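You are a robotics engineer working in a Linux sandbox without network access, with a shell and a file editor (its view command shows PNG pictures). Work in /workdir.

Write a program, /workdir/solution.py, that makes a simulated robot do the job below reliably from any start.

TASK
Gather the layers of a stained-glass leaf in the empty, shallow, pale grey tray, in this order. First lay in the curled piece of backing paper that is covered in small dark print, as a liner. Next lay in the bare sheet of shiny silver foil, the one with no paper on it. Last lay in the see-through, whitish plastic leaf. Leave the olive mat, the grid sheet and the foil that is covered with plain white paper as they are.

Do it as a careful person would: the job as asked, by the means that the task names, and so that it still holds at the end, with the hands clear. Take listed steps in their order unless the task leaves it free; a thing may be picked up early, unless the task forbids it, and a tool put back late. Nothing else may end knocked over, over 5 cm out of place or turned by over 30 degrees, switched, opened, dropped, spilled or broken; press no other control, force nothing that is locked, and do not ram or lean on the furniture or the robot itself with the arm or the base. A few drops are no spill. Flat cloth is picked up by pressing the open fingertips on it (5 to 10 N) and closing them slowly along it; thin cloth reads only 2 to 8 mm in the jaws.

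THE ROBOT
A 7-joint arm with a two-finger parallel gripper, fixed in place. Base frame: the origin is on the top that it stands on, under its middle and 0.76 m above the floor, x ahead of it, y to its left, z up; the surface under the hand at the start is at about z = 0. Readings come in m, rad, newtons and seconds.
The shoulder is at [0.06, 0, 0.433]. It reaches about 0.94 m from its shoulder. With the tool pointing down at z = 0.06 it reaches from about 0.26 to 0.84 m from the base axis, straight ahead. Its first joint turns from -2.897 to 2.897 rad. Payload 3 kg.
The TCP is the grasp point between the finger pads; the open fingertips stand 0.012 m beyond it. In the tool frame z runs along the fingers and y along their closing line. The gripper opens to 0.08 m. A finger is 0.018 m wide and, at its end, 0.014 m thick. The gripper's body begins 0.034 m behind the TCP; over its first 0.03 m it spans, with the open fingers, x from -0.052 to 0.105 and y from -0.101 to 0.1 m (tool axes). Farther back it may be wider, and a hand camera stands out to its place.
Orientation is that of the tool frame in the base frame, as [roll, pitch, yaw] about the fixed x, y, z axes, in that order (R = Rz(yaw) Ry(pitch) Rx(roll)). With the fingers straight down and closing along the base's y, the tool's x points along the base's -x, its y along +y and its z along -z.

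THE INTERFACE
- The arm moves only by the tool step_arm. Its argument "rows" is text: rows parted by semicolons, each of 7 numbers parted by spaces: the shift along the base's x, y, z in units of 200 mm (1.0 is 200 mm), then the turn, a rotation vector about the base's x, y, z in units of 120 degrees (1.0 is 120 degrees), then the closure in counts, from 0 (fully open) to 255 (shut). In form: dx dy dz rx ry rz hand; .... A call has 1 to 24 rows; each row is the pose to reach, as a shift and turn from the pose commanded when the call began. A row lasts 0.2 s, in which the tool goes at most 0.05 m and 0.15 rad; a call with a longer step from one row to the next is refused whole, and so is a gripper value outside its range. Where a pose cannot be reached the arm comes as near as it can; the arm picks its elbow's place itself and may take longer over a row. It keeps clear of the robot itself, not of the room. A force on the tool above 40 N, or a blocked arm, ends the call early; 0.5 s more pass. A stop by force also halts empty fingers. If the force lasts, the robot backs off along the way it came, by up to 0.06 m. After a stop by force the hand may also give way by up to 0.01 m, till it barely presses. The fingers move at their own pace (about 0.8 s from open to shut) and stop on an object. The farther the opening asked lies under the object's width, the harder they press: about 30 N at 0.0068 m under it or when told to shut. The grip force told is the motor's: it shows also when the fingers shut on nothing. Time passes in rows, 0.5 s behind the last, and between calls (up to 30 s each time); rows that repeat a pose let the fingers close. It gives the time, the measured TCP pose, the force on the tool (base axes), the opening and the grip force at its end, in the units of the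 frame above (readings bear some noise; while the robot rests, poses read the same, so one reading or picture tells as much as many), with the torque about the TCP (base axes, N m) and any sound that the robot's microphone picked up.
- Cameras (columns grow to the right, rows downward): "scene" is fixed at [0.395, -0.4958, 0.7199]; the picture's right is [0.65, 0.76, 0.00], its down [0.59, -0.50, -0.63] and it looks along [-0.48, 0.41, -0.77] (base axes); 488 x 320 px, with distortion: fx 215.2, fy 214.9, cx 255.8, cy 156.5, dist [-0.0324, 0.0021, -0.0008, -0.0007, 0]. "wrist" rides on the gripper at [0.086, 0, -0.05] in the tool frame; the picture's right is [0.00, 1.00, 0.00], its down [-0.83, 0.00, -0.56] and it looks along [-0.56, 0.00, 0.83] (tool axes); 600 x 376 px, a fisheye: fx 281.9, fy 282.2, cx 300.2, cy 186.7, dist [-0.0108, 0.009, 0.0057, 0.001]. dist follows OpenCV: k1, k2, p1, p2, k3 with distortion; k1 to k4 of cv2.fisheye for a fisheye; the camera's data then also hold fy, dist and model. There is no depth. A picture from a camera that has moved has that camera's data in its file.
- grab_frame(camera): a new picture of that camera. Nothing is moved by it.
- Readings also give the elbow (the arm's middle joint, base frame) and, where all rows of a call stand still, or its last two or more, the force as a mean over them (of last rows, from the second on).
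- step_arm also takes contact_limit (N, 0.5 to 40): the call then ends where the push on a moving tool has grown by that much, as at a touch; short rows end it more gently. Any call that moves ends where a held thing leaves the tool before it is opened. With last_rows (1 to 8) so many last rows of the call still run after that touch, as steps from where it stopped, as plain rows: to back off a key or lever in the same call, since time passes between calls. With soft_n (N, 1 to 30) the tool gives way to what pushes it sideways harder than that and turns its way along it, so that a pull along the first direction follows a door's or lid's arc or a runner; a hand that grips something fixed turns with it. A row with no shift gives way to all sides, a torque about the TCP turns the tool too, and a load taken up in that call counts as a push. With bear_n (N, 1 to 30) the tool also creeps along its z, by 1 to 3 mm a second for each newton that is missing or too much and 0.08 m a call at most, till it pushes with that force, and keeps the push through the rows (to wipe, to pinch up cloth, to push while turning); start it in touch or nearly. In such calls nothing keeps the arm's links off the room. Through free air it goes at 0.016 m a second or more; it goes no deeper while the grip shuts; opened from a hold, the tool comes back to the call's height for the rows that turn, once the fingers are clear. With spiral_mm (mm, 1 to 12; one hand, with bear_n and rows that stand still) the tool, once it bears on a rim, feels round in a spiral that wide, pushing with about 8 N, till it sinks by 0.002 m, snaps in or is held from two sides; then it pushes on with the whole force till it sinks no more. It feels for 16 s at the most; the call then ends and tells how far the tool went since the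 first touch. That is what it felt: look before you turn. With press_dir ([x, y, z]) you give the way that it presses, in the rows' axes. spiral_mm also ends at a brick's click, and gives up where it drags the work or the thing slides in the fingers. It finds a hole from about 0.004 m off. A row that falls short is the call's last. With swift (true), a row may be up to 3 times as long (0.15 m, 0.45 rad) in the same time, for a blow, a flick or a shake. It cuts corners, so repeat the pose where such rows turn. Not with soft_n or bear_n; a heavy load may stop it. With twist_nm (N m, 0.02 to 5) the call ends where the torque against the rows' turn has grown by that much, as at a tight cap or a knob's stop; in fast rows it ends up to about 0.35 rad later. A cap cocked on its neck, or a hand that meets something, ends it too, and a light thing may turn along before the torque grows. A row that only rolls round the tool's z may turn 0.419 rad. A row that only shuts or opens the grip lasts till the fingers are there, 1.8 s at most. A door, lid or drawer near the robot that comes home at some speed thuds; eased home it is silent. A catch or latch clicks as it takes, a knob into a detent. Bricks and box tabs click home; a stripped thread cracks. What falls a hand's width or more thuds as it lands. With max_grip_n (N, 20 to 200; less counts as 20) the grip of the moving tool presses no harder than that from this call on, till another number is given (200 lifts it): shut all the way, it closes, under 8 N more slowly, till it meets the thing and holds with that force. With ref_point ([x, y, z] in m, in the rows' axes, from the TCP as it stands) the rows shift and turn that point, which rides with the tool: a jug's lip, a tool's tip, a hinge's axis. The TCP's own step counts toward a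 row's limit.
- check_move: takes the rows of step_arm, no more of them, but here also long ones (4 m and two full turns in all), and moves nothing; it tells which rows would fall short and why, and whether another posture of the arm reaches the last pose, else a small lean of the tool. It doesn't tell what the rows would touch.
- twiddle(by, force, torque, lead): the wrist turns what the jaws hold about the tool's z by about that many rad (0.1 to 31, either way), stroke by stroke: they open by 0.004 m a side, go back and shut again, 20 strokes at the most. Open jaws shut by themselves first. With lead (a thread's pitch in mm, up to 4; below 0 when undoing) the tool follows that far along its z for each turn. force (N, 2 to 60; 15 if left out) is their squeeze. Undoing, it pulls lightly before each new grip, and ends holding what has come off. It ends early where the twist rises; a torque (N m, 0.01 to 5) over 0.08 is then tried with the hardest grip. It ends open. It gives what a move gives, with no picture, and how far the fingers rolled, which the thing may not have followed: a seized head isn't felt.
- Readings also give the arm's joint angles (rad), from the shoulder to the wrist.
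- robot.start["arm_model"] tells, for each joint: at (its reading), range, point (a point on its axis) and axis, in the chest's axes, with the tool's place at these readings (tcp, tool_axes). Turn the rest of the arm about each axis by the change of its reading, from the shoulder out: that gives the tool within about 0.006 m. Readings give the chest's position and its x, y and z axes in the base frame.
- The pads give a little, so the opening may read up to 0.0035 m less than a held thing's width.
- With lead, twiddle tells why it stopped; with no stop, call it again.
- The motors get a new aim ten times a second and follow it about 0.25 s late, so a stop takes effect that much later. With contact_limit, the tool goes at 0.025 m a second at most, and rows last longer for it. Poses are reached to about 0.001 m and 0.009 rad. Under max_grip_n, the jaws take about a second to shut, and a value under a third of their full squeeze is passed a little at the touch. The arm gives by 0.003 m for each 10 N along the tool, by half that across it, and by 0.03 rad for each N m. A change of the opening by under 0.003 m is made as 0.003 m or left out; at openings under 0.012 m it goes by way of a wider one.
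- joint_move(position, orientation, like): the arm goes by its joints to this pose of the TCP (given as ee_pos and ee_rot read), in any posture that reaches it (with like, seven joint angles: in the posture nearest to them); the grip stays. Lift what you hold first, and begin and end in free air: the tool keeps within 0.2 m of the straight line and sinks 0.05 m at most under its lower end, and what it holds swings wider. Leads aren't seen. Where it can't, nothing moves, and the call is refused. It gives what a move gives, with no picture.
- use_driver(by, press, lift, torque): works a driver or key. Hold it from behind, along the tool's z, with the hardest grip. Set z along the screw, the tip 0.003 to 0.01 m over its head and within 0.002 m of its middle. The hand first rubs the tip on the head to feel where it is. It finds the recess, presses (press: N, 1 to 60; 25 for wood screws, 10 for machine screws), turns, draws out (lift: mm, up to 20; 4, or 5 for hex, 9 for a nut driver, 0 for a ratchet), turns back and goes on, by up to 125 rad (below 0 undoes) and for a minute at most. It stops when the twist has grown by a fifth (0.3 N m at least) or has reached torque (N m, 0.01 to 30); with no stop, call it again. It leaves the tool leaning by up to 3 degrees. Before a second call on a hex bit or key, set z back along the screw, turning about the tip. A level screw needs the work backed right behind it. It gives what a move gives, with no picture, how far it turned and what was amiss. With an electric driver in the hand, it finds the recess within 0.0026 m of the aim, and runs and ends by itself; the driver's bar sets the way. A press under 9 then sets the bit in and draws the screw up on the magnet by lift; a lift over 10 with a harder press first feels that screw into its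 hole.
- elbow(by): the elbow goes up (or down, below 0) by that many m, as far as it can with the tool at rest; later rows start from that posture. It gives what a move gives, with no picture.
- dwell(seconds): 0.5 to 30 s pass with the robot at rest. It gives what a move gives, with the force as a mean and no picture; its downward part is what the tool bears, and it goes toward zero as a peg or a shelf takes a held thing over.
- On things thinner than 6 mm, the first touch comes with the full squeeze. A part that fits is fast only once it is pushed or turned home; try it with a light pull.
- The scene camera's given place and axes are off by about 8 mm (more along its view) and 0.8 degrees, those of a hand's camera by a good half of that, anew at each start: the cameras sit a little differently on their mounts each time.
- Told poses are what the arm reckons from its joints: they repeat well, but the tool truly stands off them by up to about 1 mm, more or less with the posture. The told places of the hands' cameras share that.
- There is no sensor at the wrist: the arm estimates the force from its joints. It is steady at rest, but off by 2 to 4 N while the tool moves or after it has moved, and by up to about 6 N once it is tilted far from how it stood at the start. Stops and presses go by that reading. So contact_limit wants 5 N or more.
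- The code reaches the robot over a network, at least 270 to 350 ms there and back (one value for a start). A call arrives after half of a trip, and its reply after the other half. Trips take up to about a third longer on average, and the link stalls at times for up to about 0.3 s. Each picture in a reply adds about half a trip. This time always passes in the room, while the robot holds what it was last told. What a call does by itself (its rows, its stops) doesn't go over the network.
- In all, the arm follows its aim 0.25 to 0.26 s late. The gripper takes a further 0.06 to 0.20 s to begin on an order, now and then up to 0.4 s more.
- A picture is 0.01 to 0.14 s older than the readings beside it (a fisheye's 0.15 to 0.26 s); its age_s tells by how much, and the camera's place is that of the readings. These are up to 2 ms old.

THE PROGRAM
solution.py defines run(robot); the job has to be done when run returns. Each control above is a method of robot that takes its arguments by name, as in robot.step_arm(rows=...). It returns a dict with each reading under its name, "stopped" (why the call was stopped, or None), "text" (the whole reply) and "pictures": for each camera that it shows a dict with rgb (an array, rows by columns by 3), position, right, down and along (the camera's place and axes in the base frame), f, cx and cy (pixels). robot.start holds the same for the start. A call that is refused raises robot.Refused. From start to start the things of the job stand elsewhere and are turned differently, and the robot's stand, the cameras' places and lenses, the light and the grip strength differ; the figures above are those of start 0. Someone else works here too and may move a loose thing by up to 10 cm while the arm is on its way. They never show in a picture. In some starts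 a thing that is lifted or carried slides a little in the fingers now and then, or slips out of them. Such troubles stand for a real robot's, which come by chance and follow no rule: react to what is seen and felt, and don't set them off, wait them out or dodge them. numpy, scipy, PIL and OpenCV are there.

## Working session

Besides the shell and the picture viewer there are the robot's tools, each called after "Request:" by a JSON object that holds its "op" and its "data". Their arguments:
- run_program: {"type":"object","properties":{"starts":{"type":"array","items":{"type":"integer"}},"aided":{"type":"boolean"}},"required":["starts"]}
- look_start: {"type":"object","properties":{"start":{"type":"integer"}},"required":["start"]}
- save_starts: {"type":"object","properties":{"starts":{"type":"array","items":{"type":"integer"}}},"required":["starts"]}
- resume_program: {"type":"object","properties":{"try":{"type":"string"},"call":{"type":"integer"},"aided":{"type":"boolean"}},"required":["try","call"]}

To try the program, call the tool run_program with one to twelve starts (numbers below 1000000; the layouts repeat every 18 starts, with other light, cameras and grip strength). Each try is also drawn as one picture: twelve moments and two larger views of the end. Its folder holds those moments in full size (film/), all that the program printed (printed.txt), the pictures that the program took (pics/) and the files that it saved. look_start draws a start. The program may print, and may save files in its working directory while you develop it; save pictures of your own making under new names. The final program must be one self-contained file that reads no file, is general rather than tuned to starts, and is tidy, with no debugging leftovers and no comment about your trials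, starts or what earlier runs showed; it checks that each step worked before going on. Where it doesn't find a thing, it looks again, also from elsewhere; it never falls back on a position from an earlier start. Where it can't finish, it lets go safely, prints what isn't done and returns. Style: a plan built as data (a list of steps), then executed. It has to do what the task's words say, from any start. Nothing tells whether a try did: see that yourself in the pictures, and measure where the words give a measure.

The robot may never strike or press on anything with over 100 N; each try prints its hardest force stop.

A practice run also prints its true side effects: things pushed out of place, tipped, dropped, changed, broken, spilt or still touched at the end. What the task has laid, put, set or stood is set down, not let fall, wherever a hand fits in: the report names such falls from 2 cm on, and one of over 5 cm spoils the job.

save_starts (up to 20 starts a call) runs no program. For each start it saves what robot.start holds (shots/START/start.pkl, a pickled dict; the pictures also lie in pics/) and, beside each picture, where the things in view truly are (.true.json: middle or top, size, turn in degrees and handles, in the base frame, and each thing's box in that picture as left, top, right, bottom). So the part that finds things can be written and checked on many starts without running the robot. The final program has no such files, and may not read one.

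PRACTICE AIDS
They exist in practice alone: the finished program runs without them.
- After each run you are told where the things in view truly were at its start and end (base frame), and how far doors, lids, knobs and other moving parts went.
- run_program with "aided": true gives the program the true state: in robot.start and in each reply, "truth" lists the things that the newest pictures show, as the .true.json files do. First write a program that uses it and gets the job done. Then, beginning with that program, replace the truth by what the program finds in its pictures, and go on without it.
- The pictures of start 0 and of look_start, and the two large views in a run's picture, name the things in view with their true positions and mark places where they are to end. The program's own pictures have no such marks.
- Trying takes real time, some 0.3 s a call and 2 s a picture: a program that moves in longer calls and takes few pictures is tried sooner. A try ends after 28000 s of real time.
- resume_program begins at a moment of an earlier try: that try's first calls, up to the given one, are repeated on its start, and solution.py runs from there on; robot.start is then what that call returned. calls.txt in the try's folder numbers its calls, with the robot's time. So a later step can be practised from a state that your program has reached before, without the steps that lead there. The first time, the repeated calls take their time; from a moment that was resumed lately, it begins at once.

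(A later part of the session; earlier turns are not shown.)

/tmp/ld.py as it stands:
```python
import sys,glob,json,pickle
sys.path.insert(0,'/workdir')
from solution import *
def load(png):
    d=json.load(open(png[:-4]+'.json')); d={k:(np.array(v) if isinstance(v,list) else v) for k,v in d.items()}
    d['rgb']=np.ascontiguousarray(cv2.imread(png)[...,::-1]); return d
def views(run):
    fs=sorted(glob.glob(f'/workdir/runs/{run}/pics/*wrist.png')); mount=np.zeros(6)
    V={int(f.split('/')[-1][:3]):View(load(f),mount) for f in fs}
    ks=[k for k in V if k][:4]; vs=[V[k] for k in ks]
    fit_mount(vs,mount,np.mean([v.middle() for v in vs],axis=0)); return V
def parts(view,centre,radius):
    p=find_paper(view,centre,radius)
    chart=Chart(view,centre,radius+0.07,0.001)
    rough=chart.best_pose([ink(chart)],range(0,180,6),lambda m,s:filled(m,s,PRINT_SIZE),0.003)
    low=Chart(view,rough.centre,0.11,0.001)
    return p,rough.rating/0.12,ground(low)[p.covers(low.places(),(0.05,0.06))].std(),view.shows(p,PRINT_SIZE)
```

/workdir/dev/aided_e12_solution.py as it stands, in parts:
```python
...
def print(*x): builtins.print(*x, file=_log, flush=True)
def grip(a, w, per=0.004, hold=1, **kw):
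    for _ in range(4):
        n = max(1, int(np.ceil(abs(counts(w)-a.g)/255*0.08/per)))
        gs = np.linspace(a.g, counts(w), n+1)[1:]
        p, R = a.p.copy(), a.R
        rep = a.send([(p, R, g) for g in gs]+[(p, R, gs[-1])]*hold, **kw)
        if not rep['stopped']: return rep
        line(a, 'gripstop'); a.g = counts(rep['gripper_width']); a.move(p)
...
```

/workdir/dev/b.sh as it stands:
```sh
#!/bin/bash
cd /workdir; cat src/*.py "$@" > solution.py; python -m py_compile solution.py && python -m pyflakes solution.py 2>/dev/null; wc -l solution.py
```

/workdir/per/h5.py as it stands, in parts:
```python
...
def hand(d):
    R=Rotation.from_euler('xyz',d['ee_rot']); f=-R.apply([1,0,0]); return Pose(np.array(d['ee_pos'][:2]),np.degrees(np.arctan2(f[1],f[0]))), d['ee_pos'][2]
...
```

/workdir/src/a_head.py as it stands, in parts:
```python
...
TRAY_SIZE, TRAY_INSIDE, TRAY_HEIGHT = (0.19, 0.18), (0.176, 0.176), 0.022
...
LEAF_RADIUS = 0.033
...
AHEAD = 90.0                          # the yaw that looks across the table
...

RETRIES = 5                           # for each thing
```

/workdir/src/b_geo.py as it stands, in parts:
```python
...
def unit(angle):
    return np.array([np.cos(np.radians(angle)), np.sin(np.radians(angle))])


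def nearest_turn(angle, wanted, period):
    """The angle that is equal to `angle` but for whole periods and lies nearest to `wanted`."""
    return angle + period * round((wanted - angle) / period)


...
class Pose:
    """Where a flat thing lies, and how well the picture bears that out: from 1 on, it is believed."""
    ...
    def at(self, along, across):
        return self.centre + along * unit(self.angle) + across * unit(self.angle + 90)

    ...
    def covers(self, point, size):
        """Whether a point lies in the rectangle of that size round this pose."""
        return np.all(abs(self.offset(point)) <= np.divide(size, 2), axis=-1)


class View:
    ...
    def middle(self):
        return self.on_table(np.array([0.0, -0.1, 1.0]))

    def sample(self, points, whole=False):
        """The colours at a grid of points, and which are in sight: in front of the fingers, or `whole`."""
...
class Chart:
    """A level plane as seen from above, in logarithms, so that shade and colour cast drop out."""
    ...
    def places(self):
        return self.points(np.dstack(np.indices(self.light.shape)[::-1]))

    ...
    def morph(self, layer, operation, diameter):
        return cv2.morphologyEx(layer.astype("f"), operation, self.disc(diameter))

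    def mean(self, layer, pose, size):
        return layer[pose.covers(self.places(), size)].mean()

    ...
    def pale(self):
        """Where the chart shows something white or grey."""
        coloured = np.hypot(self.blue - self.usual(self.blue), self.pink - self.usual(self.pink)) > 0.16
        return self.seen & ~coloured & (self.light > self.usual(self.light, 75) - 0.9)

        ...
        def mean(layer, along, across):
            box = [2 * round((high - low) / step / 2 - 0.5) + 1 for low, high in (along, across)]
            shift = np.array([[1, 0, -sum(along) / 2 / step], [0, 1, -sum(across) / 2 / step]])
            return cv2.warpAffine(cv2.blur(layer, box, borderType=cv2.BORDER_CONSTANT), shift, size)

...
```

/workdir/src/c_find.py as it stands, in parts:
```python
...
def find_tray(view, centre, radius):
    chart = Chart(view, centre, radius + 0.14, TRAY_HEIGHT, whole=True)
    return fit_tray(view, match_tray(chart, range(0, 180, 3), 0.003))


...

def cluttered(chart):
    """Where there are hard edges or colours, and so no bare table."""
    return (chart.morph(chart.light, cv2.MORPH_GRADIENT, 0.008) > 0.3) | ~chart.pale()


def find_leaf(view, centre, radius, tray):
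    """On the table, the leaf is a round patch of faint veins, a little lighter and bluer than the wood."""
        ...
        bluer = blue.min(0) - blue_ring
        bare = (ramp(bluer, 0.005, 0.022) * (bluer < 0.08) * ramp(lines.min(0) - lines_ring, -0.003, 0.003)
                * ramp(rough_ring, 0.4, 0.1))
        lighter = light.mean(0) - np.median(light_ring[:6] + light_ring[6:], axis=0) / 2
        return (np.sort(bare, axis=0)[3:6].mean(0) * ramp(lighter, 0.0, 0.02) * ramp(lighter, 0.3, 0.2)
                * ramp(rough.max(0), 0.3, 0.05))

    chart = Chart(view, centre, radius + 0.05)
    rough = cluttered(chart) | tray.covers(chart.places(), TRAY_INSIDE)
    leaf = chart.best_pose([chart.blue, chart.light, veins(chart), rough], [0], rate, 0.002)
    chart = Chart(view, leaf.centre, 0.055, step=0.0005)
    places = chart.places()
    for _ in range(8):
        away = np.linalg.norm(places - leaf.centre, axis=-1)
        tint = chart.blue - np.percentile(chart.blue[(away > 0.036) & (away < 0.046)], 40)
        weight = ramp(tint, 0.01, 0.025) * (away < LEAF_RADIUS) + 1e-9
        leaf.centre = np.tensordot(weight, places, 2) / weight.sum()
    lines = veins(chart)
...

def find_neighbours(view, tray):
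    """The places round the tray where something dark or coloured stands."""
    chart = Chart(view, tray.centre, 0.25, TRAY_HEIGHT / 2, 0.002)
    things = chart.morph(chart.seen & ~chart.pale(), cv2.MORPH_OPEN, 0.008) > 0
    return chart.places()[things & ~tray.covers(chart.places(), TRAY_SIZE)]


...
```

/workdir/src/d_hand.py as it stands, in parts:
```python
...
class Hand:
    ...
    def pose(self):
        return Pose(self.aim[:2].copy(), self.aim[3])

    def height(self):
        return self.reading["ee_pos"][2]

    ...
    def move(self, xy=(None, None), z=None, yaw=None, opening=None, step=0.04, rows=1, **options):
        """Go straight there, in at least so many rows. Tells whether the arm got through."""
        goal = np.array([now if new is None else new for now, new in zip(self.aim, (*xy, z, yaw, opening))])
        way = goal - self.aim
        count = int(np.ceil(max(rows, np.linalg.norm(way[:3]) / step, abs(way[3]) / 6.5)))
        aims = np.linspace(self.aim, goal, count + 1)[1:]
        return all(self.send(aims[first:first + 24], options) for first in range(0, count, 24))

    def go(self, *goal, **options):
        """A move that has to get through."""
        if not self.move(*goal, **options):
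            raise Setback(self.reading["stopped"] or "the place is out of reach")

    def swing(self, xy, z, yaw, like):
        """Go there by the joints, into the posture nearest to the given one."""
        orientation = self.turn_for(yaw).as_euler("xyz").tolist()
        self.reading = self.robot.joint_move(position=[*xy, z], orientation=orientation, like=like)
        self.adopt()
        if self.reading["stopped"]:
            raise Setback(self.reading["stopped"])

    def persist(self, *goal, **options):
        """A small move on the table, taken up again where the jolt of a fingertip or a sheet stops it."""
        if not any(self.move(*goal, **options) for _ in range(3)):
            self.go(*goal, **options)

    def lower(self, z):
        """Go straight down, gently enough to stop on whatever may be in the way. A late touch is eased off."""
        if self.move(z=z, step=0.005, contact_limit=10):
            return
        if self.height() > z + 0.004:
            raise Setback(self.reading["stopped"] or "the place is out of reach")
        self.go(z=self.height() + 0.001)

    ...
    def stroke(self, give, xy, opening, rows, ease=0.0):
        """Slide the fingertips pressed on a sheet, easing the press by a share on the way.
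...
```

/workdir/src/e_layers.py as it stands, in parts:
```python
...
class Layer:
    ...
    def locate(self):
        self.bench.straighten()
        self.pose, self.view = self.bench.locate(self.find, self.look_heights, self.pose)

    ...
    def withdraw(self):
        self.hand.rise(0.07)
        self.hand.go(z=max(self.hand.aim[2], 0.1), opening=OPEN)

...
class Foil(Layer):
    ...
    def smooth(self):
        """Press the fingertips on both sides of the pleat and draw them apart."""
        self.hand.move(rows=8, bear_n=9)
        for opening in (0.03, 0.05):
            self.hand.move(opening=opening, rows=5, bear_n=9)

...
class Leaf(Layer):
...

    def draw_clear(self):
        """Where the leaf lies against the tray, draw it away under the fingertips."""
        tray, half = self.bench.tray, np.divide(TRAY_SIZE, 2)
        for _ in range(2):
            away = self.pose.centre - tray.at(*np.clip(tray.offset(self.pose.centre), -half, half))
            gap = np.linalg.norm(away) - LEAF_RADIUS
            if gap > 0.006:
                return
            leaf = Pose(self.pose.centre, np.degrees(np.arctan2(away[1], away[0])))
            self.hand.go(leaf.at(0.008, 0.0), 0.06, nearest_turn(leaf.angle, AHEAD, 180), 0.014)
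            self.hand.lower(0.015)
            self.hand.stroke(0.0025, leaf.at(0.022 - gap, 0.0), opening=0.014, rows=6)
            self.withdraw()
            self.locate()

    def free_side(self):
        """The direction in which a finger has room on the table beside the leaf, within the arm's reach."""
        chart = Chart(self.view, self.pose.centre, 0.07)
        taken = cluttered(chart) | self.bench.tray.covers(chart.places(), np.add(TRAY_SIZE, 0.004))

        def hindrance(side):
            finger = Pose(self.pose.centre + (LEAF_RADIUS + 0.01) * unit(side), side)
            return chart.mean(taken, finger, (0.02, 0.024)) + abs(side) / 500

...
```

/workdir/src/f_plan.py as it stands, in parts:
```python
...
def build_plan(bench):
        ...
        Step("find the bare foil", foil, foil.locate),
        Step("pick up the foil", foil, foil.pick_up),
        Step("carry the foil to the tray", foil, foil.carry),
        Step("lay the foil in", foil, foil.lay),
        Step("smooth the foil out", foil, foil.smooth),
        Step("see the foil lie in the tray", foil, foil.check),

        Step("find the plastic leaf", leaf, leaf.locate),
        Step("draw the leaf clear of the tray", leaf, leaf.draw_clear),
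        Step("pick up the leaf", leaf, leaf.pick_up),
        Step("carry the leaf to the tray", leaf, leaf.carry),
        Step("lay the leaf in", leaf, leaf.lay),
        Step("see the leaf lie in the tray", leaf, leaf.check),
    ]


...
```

```bash
cd /workdir && cat > /tmp/a309.py <<'EOF'
import sys; sys.path.insert(0,'/tmp')
from ld import *
V=views('065_start309')
tray=Pose(np.array([0.209,0.525]),96)
tiles=[]
for k in (102,106,119,122,142,151,154,166,180,184,188,191,204,218,221,226,229,233,236,240,244,247,250):
    v=V[k]; p=find_leaf(v,np.array([0.15,0.37]),0.12,tray); print(k,np.round(p.centre*1e3),round(float(p.rating),2), 'z',round(v.picture['position'][2],2))
for k in (106,122,154,180,218,240):
    c=np.array([0.2,0.37]); t=np.arange(-0.14,0.1401,0.0006); x,y=np.meshgrid(c[0]+t*1.3,c[1]-t*0.6)
    t2=np.arange(-0.084,0.084,0.0006); x,y=np.meshgrid(c[0]+t,c[1]-t2)
    img,_=V[k].sample(np.dstack([x,y,0*x]),True); img=np.clip((img.astype('f')-90)*2.2,0,255).astype('u1')
    for gx in np.arange(0.1,0.35,0.05):
        for gy in np.arange(0.3,0.46,0.05): cv2.circle(img,(int((gx-c[0]+0.14)/0.0006),int((c[1]+0.084-gy)/0.0006)),2,(255,0,0),-1)
    cv2.putText(img,str(k),(5,20),0,0.7,(255,255,0),2); tiles.append(img[...,::-1])
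cv2.imwrite('/tmp/t309.png',np.vstack([np.hstack(tiles[:3]),np.hstack(tiles[3:])]))
EOF
python3 /tmp/a309.py
```

```text
102 [136. 401.] 2.22 z 0.22
106 [136. 401.] 2.22 z 0.16
119 [137. 378.] 2.22 z 0.22
122 [137. 379.] 2.22 z 0.16
142 [172. 348.] 1.4 z 0.11
151 [172. 349.] 1.5 z 0.22
154 [172. 347.] 1.24 z 0.16
166 [161. 331.] 0.13 z 0.12
180 [172. 350.] 1.34 z 0.22
184 [171. 348.] 1.01 z 0.16
188 [171. 351.] 1.48 z 0.22
191 [171. 350.] 1.04 z 0.16
204 [159. 330.] 0.37 z 0.12
218 [173. 351.] 1.28 z 0.22
221 [173. 351.] 0.71 z 0.16
226 [173. 349.] 1.06 z 0.22
229 [173. 351.] 0.83 z 0.16
233 [173. 352.] 1.48 z 0.32
236 [173. 350.] 1.33 z 0.22
240 [173. 351.] 0.83 z 0.16
244 [177. 357.] 2.08 z 0.32
247 [173. 352.] 1.48 z 0.22
250 [174. 353.] 1.38 z 0.16
```

View /tmp/t309.png

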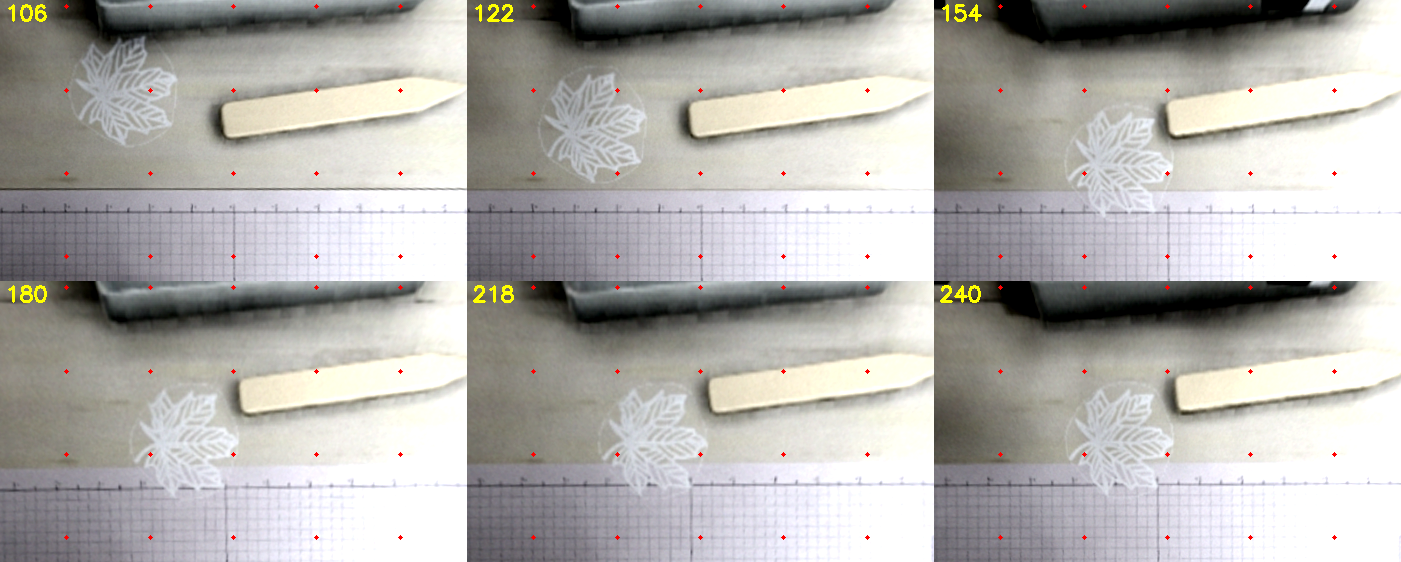

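```bash
cd /workdir && cat > /tmp/grid.py <<'EOF'
import sys; sys.path.insert(0,'/tmp')
from ld import *
import os
out=[]
for run in sorted(os.listdir('/workdir/runs')):
    if not run.startswith(('054','065','063','059','050')): continue
    try: V=views(run)
    except Exception as e: print(run,e); continue
    for k,v in V.items():
        p=v.picture['position']
        if abs(p[2]-0.161)<0.003 and p[0]<0.15 and 0.2<p[1]<0.33 and abs(v.picture['right'][0]+1)<0.01:
            out.append((run,k,v)); break
pickle.dump(out,open('/tmp/leafviews.pkl','wb'))
for run,k,v in out:
    c=v.picture['position'][:2]+[0,0.096]
    l=find_leaf(v,c,0.1,Pose(np.array([2,2.]),0))
    ch=Chart(v,l.centre,0.12)
    f=lambda layer,dx,dy,s:ch.mean(layer,Pose(l.centre+[dx,dy],0),s)
    row=[]
    for layer in (ch.blue,ch.pink,ch.light):
        t=f(layer,-0.055,-0.02,(0.03,0.04))
        row.append(f"{t:+.3f} right{f(layer,0.04,-0.04,(0.03,0.02))-t:+.3f} grid{f(layer,0,-0.075,(0.08,0.016))-t:+.3f} leaf{f(layer,0,0,(0.03,0.03))-t:+.3f}")
    print(run[:3],run[9:],' | '.join(row))
EOF
python3 /tmp/grid.py
```

```text
050 114 -0.094 right+0.012 grid+0.057 leaf+0.050 | +0.039 right-0.006 grid-0.001 leaf-0.016 | +4.805 right+0.176 grid+0.098 leaf+0.123
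050 215 -0.023 right+0.020 grid+0.064 leaf+0.050 | -0.013 right-0.007 grid-0.001 leaf-0.013 | +4.900 right+0.204 grid+0.085 leaf+0.182
050 235 -0.096 right+0.013 grid+0.064 leaf+0.050 | +0.036 right-0.007 grid-0.002 leaf-0.015 | +4.514 right+0.206 grid+0.066 leaf+0.190
050 237 -0.086 right+0.009 grid+0.061 leaf+0.052 | +0.021 right-0.005 grid-0.001 leaf-0.016 | +4.534 right+0.193 grid+0.103 leaf+0.151
050 478 -0.099 right+0.017 grid+0.061 leaf+0.053 | +0.034 right-0.006 grid-0.002 leaf-0.015 | +4.956 right+0.157 grid+0.053 leaf+0.153
054 300 -0.020 right+0.014 grid+0.060 leaf+0.050 | -0.005 right-0.006 grid-0.001 leaf-0.014 | +4.791 right+0.155 grid+0.064 leaf+0.145
054 301 -0.064 right+0.021 grid+0.065 leaf+0.053 | +0.007 right-0.008 grid-0.003 leaf-0.014 | +4.892 right+0.199 grid+0.083 leaf+0.178
054 302 -0.045 right+0.017 grid+0.062 leaf+0.049 | +0.012 right-0.006 grid-0.002 leaf-0.013 | +4.924 right+0.193 grid+0.070 leaf+0.174
054 303 -0.054 right+0.017 grid+0.062 leaf+0.052 | +0.005 right-0.007 grid-0.002 leaf-0.014 | +4.838 right+0.168 grid+0.090 leaf+0.148
054 305 -0.086 right+0.021 grid+0.065 leaf+0.050 | +0.026 right-0.009 grid-0.003 leaf-0.015 | +4.760 right+0.220 grid+0.106 leaf+0.182
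054 306 -0.056 right+0.014 grid+0.059 leaf+0.050 | +0.025 right-0.006 grid-0.002 leaf-0.015 | +4.944 right+0.174 grid+0.082 leaf+0.146
054 307 -0.047 right+0.019 grid+0.064 leaf+0.051 | +0.007 right-0.008 grid-0.002 leaf-0.015 | +4.837 right+0.221 grid+0.094 leaf+0.192
054 308 +0.108 right+0.010 grid+0.057 leaf+0.044 | -0.113 right-0.004 grid-0.001 leaf-0.012 | +4.978 right+0.166 grid+0.094 leaf+0.160
059 202 -0.043 right+0.005 grid+0.058 leaf+0.046 | +0.013 right-0.004 grid+0.001 leaf-0.013 | +4.709 right+0.093 grid+0.005 leaf+0.141
059 305 -0.084 right+0.020 grid+0.064 leaf+0.050 | +0.026 right-0.008 grid-0.003 leaf-0.015 | +4.825 right+0.201 grid+0.081 leaf+0.174
059 307 -0.047 right+0.018 grid+0.063 leaf+0.049 | +0.007 right-0.008 grid-0.002 leaf-0.015 | +4.817 right+0.219 grid+0.093 leaf+0.185
063 114 -0.093 right+0.011 grid+0.056 leaf+0.049 | +0.038 right-0.005 grid-0.001 leaf-0.015 | +4.913 right+0.172 grid+0.099 leaf+0.125
063 202 -0.041 right+0.004 grid+0.057 leaf+0.044 | +0.013 right-0.003 grid+0.002 leaf-0.012 | +4.778 right+0.090 grid+0.004 leaf+0.142
063 215 -0.022 right+0.020 grid+0.064 leaf+0.051 | -0.013 right-0.007 grid-0.002 leaf-0.013 | +4.754 right+0.209 grid+0.084 leaf+0.189
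063 465 -0.025 right+0.010 grid+0.061 leaf+0.049 | +0.000 right-0.007 grid-0.002 leaf-0.015 | +4.735 right+0.160 grid+0.091 leaf+0.141
063 478 -0.100 right+0.016 grid+0.062 leaf+0.053 | +0.035 right-0.007 grid-0.003 leaf-0.016 | +4.946 right+0.155 grid+0.052 leaf+0.152
065 309 -0.040 right+0.014 grid+0.060 leaf+0.051 | +0.009 right-0.007 grid-0.002 leaf-0.016 | +5.002 right+0.165 grid+0.079 leaf+0.142
065 310 -0.023 right+0.004 grid+0.057 leaf+0.048 | -0.015 right-0.003 grid+0.001 leaf-0.013 | +4.712 right+0.105 grid+0.026 leaf+0.143
065 311 -0.028 right+0.018 grid+0.062 leaf+0.053 | -0.012 right-0.008 grid-0.003 leaf-0.017 | +4.942 right+0.168 grid+0.075 leaf+0.161
065 312 -0.091 right+0.019 grid+0.062 leaf+0.055 | +0.024 right-0.008 grid-0.002 leaf-0.017 | +4.851 right+0.150 grid+0.069 leaf+0.125
065 313 -0.082 right+0.017 grid+0.062 leaf+0.053 | +0.025 right-0.007 grid-0.002 leaf-0.016 | +4.862 right+0.161 grid+0.098 leaf+0.141
065 314 -0.011 right+0.011 grid+0.056 leaf+0.046 | -0.012 right-0.004 grid-0.001 leaf-0.013 | +4.932 right+0.170 grid+0.071 leaf+0.145
065 315 -0.008 right+0.011 grid+0.063 leaf+0.050 | -0.015 right-0.005 grid-0.001 leaf-0.014 | +4.617 right+0.203 grid+0.100 leaf+0.183
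065 316 -0.061 right+0.015 grid+0.060 leaf+0.052 | +0.007 right-0.006 grid-0.001 leaf-0.014 | +4.913 right+0.170 grid+0.078 leaf+0.147
065 317 -0.028 right+0.014 grid+0.060 leaf+0.051 | -0.004 right-0.004 grid-0.001 leaf-0.014 | +4.900 right+0.170 grid+0.096 leaf+0.121
```

```bash
cd /workdir && cat > /tmp/grid2.py <<'EOF'
import sys; sys.path.insert(0,'/tmp')
from ld import *
L=pickle.load(open('/tmp/leafviews.pkl','rb'))
V=views('065_start309')
items=[x for x in L if x[0][9:] in ('114','308','202','315','312','313','305')][:7]+[('065_start309',k,V[k]) for k in (122,154,191)]
tiles=[]
for run,k,v in items:
    c=v.middle(); tray=find_tray(v,np.array([0.21,0.53]),0.08)
    l=find_leaf(v,np.array([0.13,0.38]),0.1,tray)
    ch=Chart(v,l.centre,0.12); away=np.linalg.norm(ch.places()-l.centre,axis=-1)
    blue=ch.smooth(ch.blue,0.001)
    t=np.percentile(blue[ch.pale()&(away>0.036)&(away<0.055)],40)
    other=ch.morph((abs(blue-t)>0.035)&(away>LEAF_RADIUS+0.002),cv2.MORPH_OPEN,0.005)>0
    x,y=np.moveaxis(ch.places(),-1,0); img,_=v.sample(np.dstack([x,y,0*x]),True); img=img.astype('f')
    img[other]*= [1,0.55,0.55]; img[cluttered(ch)&~other]*=[0.6,0.6,1]; img[tray.covers(ch.places(),TRAY_SIZE)]*=[0.7,1,0.7]
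    img=np.ascontiguousarray(img.astype('u1')[::-1,:,::-1]); cv2.putText(img,f'{run[9:]} {k} {tray.rating:.1f}',(5,15),0,0.5,(0,255,255),1); tiles.append(img)
cv2.imwrite('/tmp/t.png',np.vstack([np.hstack(tiles[:5]),np.hstack(tiles[5:10])]))
EOF
python3 /tmp/grid2.py
```

```text
(no output)
```

View /tmp/t.png

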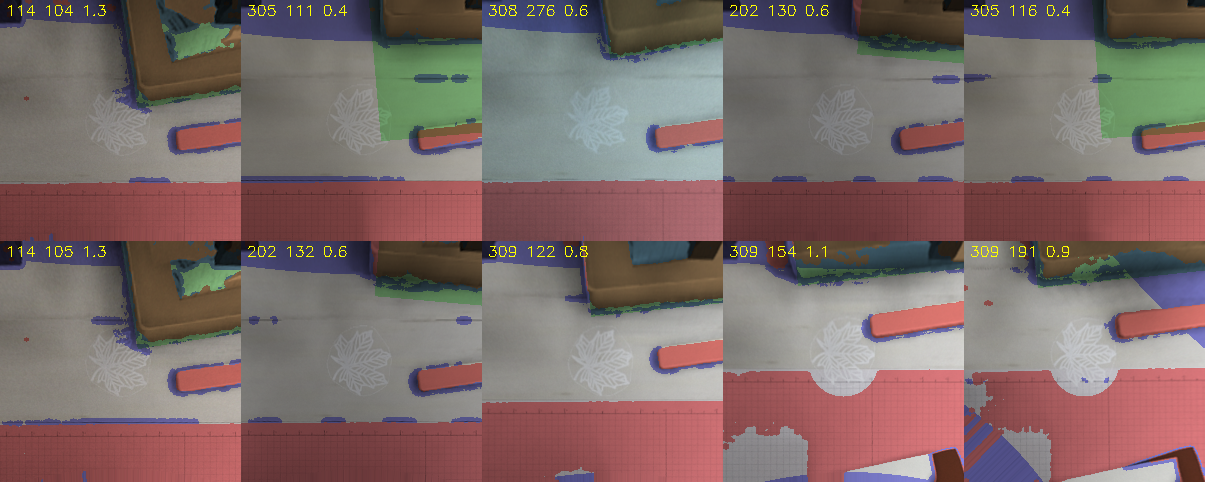

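```bash
cd /workdir && cp -r src src_bak6 && python3 - <<'EOF'
p='src/c_find.py'; s=open(p).read()
old='''def find_neighbours(view, tray):'''
new='''def find_obstacles(view, leaf, tray):
    """A chart round the leaf, and where on it something else than the leaf covers the table."""
    chart = Chart(view, leaf.centre, 0.12)
    away = np.linalg.norm(chart.places() - leaf.centre, axis=-1)
    tint = chart.blue - np.percentile(chart.blue[(away > 0.036) & (away < 0.055)], 40)
    other = ((abs(tint) > 0.035) | ~chart.pale()) & (away > LEAF_RADIUS + 0.002)
    return chart, (chart.morph(other, cv2.MORPH_OPEN, 0.007) > 0) | tray.covers(chart.places(), TRAY_SIZE)


def find_neighbours(view, tray):'''
assert old in s; s=s.replace(old,new)
old='''def cluttered(chart):
    """Where there are hard edges or colours, and so no bare table."""
    return (chart.morph(chart.light, cv2.MORPH_GRADIENT, 0.008) > 0.3) | ~chart.pale()


'''
assert old in s; s=s.replace(old,'')
old='''    rough = cluttered(chart) | tray.covers(chart.places(), TRAY_INSIDE)
'''
new='''    edges = chart.morph(chart.light, cv2.MORPH_GRADIENT, 0.008) > 0.3
    rough = edges | ~chart.pale() | tray.covers(chart.places(), TRAY_INSIDE)
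'''
assert old in s; s=s.replace(old,new)
open(p,'w').write(s)

p='src/e_layers.py'; s=open(p).read()
a=s.index('    def draw_clear(self):'); b=s.index('        def hindrance(side):')
s=s[:a]+'''    def draw_clear(self):
        """Where the leaf lies against or on another thing, draw it onto bare table under the fingertips."""
        for _ in range(3):
            chart, taken = find_obstacles(self.view, self.pose, self.bench.tray)
            gaps = cv2.distanceTransform((~taken).astype("u1"), cv2.DIST_L2, 5) * chart.step - LEAF_RADIUS
            ways = chart.places()[gaps > 0.012] - self.pose.centre
            if gaps[chart.half, chart.half] > 0.006 or not len(ways):
                return
            x, y = min(ways, key=np.linalg.norm)
            leaf = Pose(self.pose.centre, np.degrees(np.arctan2(y, x)))
            self.hand.go(leaf.at(0.008, 0.0), 0.06, nearest_turn(leaf.angle, AHEAD, 180), 0.014)
            self.hand.lower(0.015)
            self.hand.stroke(0.0025, leaf.at(0.009 + np.hypot(x, y), 0.0), opening=0.014, rows=6)
            self.withdraw()
            self.locate()

    def free_side(self):
        """The direction in which a finger has room on the table beside the leaf, within the arm's reach."""
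        chart, taken = find_obstacles(self.view, self.pose, self.bench.tray)

'''+s[b:]
s=s.replace("return chart.mean(taken, finger, (0.02, 0.024)) + abs(side) / 500","return chart.mean(taken, finger, (0.024, 0.028)) + abs(side) / 500")
open(p,'w').write(s)
p='src/a_head.py'; s=open(p).read(); s=s.replace("RETRIES = 5 ","RETRIES = 7 "); open(p,'w').write(s)
p='src/f_plan.py'; s=open(p).read(); s=s.replace("draw the leaf clear of the tray","draw the leaf onto bare table"); open(p,'w').write(s)
EOF
dev/b.sh; cat > /tmp/grid3.py <<'EOF'
import sys; sys.path.insert(0,'/tmp')
from ld import *
L=pickle.load(open('/tmp/leafviews.pkl','rb'))
V=views('065_start309'); L+=[('065_start309',k,V[k]) for k in (122,154,191,250)]
cache={}
for run,k,v in L:
    if run not in cache:
        W=views(run); w=W[max(W)]; cache[run]=find_tray(w,w.middle(),0.12)
    tray=cache[run]
    l=find_leaf(v,np.array([0.13,0.38]),0.1,tray)
    chart,taken=find_obstacles(v,l,tray)
    gaps=cv2.distanceTransform((~taken).astype("u1"),cv2.DIST_L2,5)*chart.step-LEAF_RADIUS
    ways=chart.places()[gaps>0.012]-l.centre
    way=min(ways,key=np.linalg.norm) if len(ways) else None
    side=sorted(range(-120,181,15),key=lambda s:chart.mean(taken,Pose(l.centre+(LEAF_RADIUS+0.01)*unit(s),s),(0.024,0.028))+abs(s)/500)[0]
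    print(run,k,np.round(l.centre*1e3),'tray',np.round(tray.centre*1e3),'gap',round(gaps[chart.half,chart.half]*1e3),'way',np.round(way*1e3),'side',side)
EOF
python3 /tmp/grid3.py; cd runs/065_start313/pics; ls *wrist.png | tail -14 | tr '\n' ' '; python3 ../../../dev/mont.py /tmp/m.png 2 1.1 $(ls *wrist.png | tail -11 | sed -n '1p;3p;4p;11p')
```

```text
1025 solution.py
050_start114 104 [135. 402.] tray [233. 520.] gap -9 way [-18. -11.] side 0
050_start215 166 [135. 351.] tray [243. 522.] gap 26 way [0. 0.] side 0
050_start235 115 [134. 350.] tray [199. 503.] gap 20 way [0. 0.] side 0
050_start237 108 [134. 401.] tray [208. 525.] gap -5 way [ 11. -16.] side 0
050_start478 115 [136. 403.] tray [245. 528.] gap 2 way [-7. -7.] side 0
054_start300 109 [134. 402.] tray [236. 532.] gap 6 way [-1. -6.] side 0
054_start301 109 [135. 351.] tray [215. 504.] gap 26 way [0. 0.] side 0
054_start302 103 [136. 352.] tray [237. 501.] gap 26 way [0. 0.] side 0
054_start303 108 [135. 400.] tray [215. 559.] gap 24 way [0. 0.] side 0
054_start305 111 [136. 351.] tray [245. 522.] gap 26 way [0. 0.] side 0
054_start306 111 [136. 403.] tray [211. 519.] gap 0 way [  0. -12.] side 0
054_start307 105 [134. 351.] tray [199. 503.] gap 20 way [0. 0.] side 0
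054_start308 276 [140. 402.] tray [225. 565.] gap 22 way [0. 0.] side 0
059_start202 130 [ 86. 400.] tray [196. 562.] gap 26 way [0. 0.] side 0
059_start305 116 [136. 351.] tray [245. 522.] gap 27 way [0. 0.] side 0
059_start307 128 [134. 351.] tray [229. 510.] gap 26 way [0. 0.] side 0
063_start114 105 [135. 402.] tray [233. 520.] gap -9 way [-18. -12.] side 0
063_start202 132 [ 85. 400.] tray [196. 562.] gap 26 way [0. 0.] side 0
063_start215 119 [135. 351.] tray [244. 524.] gap 27 way [0. 0.] side 0
063_start465 111 [135. 400.] tray [214. 560.] gap 24 way [0. 0.] side 0
063_start478 116 [135. 403.] tray [244. 528.] gap 2 way [-7. -8.] side 0
065_start309 106 [136. 401.] tray [210. 524.] gap -8 way [-31. -17.] side 0
065_start310 136 [ 87. 402.] tray [197. 564.] gap 27 way [0. 0.] side 0
065_start311 106 [136. 402.] tray [220. 526.] gap 15 way [0. 0.] side 0
065_start312 105 [135. 401.] tray [235. 519.] gap -7 way [-15. -12.] side 0
065_start313 106 [135. 401.] tray [205. 536.] gap 11 way [ 0. -1.] side 0
065_start314 106 [136. 401.] tray [205. 534.] gap -5 way [  5. -16.] side 0
065_start315 107 [136. 401.] tray [237. 524.] gap 21 way [0. 0.] side 0
065_start316 106 [136. 402.] tray [243. 526.] gap 1 way [ -5. -10.] side 0
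065_start317 112 [136. 401.] tray [226. 524.] gap -8 way [-15. -14.] side 0
065_start309 122 [137. 379.] tray [210. 524.] gap 7 way [-32.   5.] side 0
065_start309 154 [172. 347.] tray [210. 524.] gap 2 way [-18.  33.] side 15
065_start309 191 [171. 350.] tray [210. 524.] gap 2 way [-14.  32.] side 15
065_start309 250 [174. 353.] tray [210. 524.] gap 2 way [ -86. -109.] side 15
060_wrist.png 075_wrist.png 079_wrist.png 084_wrist.png 099_wrist.png 103_wrist.png 106_wrist.png 119_wrist.png 122_wrist.png 134_wrist.png 137_wrist.png 142_wrist.png 153_wrist.png 156_wrist.png 
```

View /tmp/m.png

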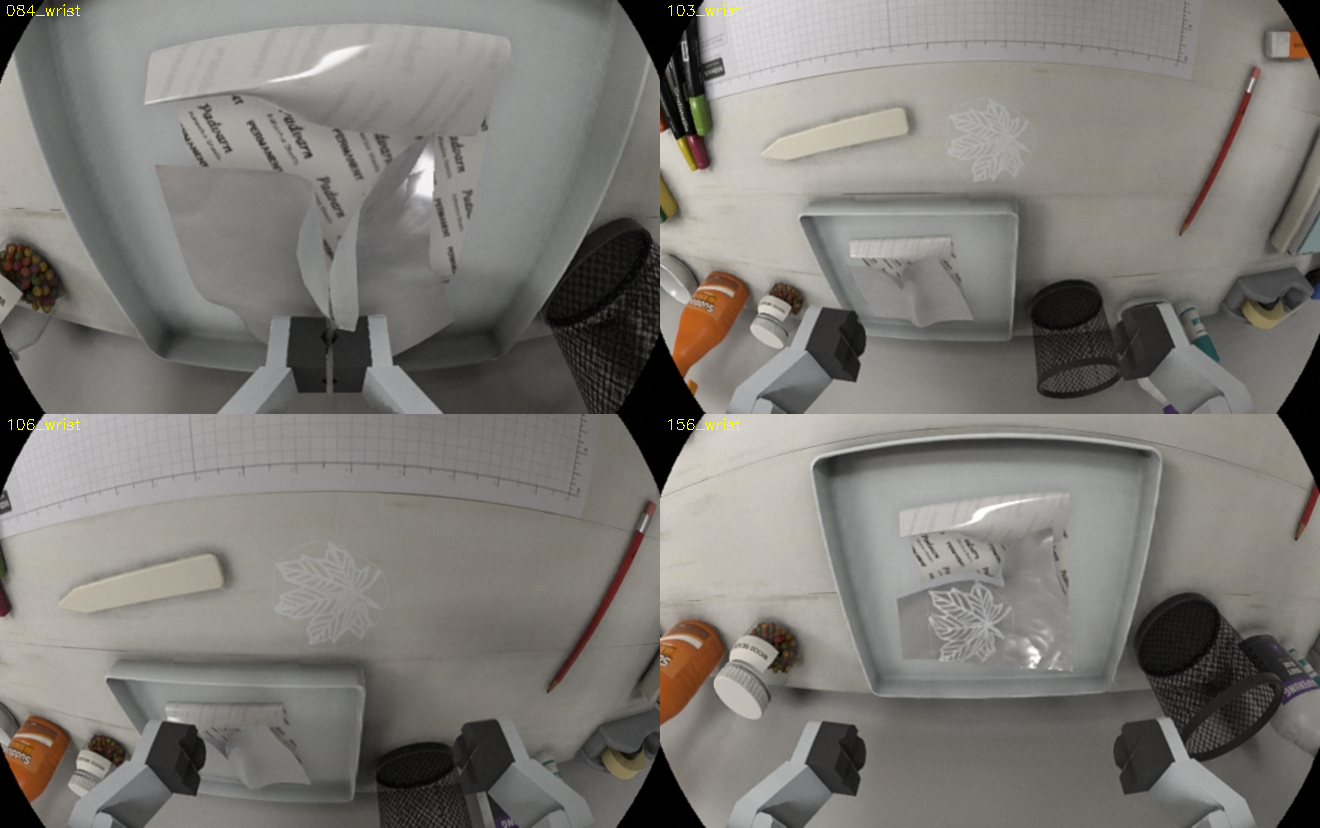

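```bash
cd /workdir && python3 - <<'EOF'
p='src/e_layers.py'; s=open(p).read()
old=s[s.index('            ways = chart.places()[gaps > 0.012]'):s.index('            leaf = Pose(self.pose.centre, np.degrees(np.arctan2(y, x)))')]
new='''            ways = (chart.places() - self.pose.centre).reshape(-1, 2)
            x, y = ways[np.argmax(np.minimum(gaps, 0.012).ravel() - 0.15 * np.hypot(*ways.T))]
            if gaps[chart.half, chart.half] > 0.006 or np.hypot(x, y) < 0.004:
                return
'''
s=s.replace(old,new); open(p,'w').write(s)
p='/tmp/grid3.py'; s=open(p).read()
s=s.replace("    ways=chart.places()[gaps>0.012]-l.centre\n    way=min(ways,key=np.linalg.norm) if len(ways) else None\n","    ways=(chart.places()-l.centre).reshape(-1,2); way=ways[np.argmax(np.minimum(gaps,0.012).ravel()-0.15*np.hypot(*ways.T))]\n")
open(p,'w').write(s)
EOF
dev/b.sh; python3 /tmp/grid3.py | awk '$9<8' | cut -c1-100
cat > dev/xv4.py <<'EOF'
N_TRIALS = 3
def raised(w1):
    def f(h, grip, log):
        h.move(max_grip_n=200)
        h.stroke(0.0028, grip.centre, opening=w1, rows=int((h.aim[4]-w1)/0.0031)); log('pleat')
        h.persist(z=h.height()+0.0028, step=0.002); h.persist(opening=0.0, rows=4, max_grip_n=20); log('shut')
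    return f
VARIANTS = dict(E=dict(w0=0.070, pinch=raised(0.03)))
EOF
dev/b.sh dev/x_foil.py dev/xv4.py
```

```text
1025 solution.py
050_start114 104 [135. 402.] tray [233. 520.] gap -9 way [-17. -12.] side 0
050_start237 108 [134. 401.] tray [208. 525.] gap -5 way [ -2. -17.] side 0
050_start478 115 [136. 403.] tray [245. 528.] gap 2 way [-7. -7.] side 0
054_start300 109 [134. 402.] tray [236. 532.] gap 6 way [-1. -6.] side 0
054_start306 111 [136. 403.] tray [211. 519.] gap 0 way [  0. -12.] side 0
063_start114 105 [135. 402.] tray [233. 520.] gap -9 way [-17. -13.] side 0
063_start478 116 [135. 403.] tray [244. 528.] gap 2 way [-5. -9.] side 0
065_start309 106 [136. 401.] tray [210. 524.] gap -8 way [  9. -18.] side 0
065_start312 105 [135. 401.] tray [235. 519.] gap -7 way [-15. -12.] side 0
065_start314 106 [136. 401.] tray [205. 534.] gap -5 way [  4. -16.] side 0
065_start316 106 [136. 402.] tray [243. 526.] gap 1 way [-6. -9.] side 0
065_start317 112 [136. 401.] tray [226. 524.] gap -8 way [-15. -14.] side 0
065_start309 122 [137. 379.] tray [210. 524.] gap 7 way [7. 4.] side 0
065_start309 154 [172. 347.] tray [210. 524.] gap 2 way [-18.  33.] side 15
065_start309 191 [171. 350.] tray [210. 524.] gap 2 way [-14.  31.] side 15
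065_start309 250 [174. 353.] tray [210. 524.] gap 2 way [-15.  30.] side 15
1082 solution.py
```

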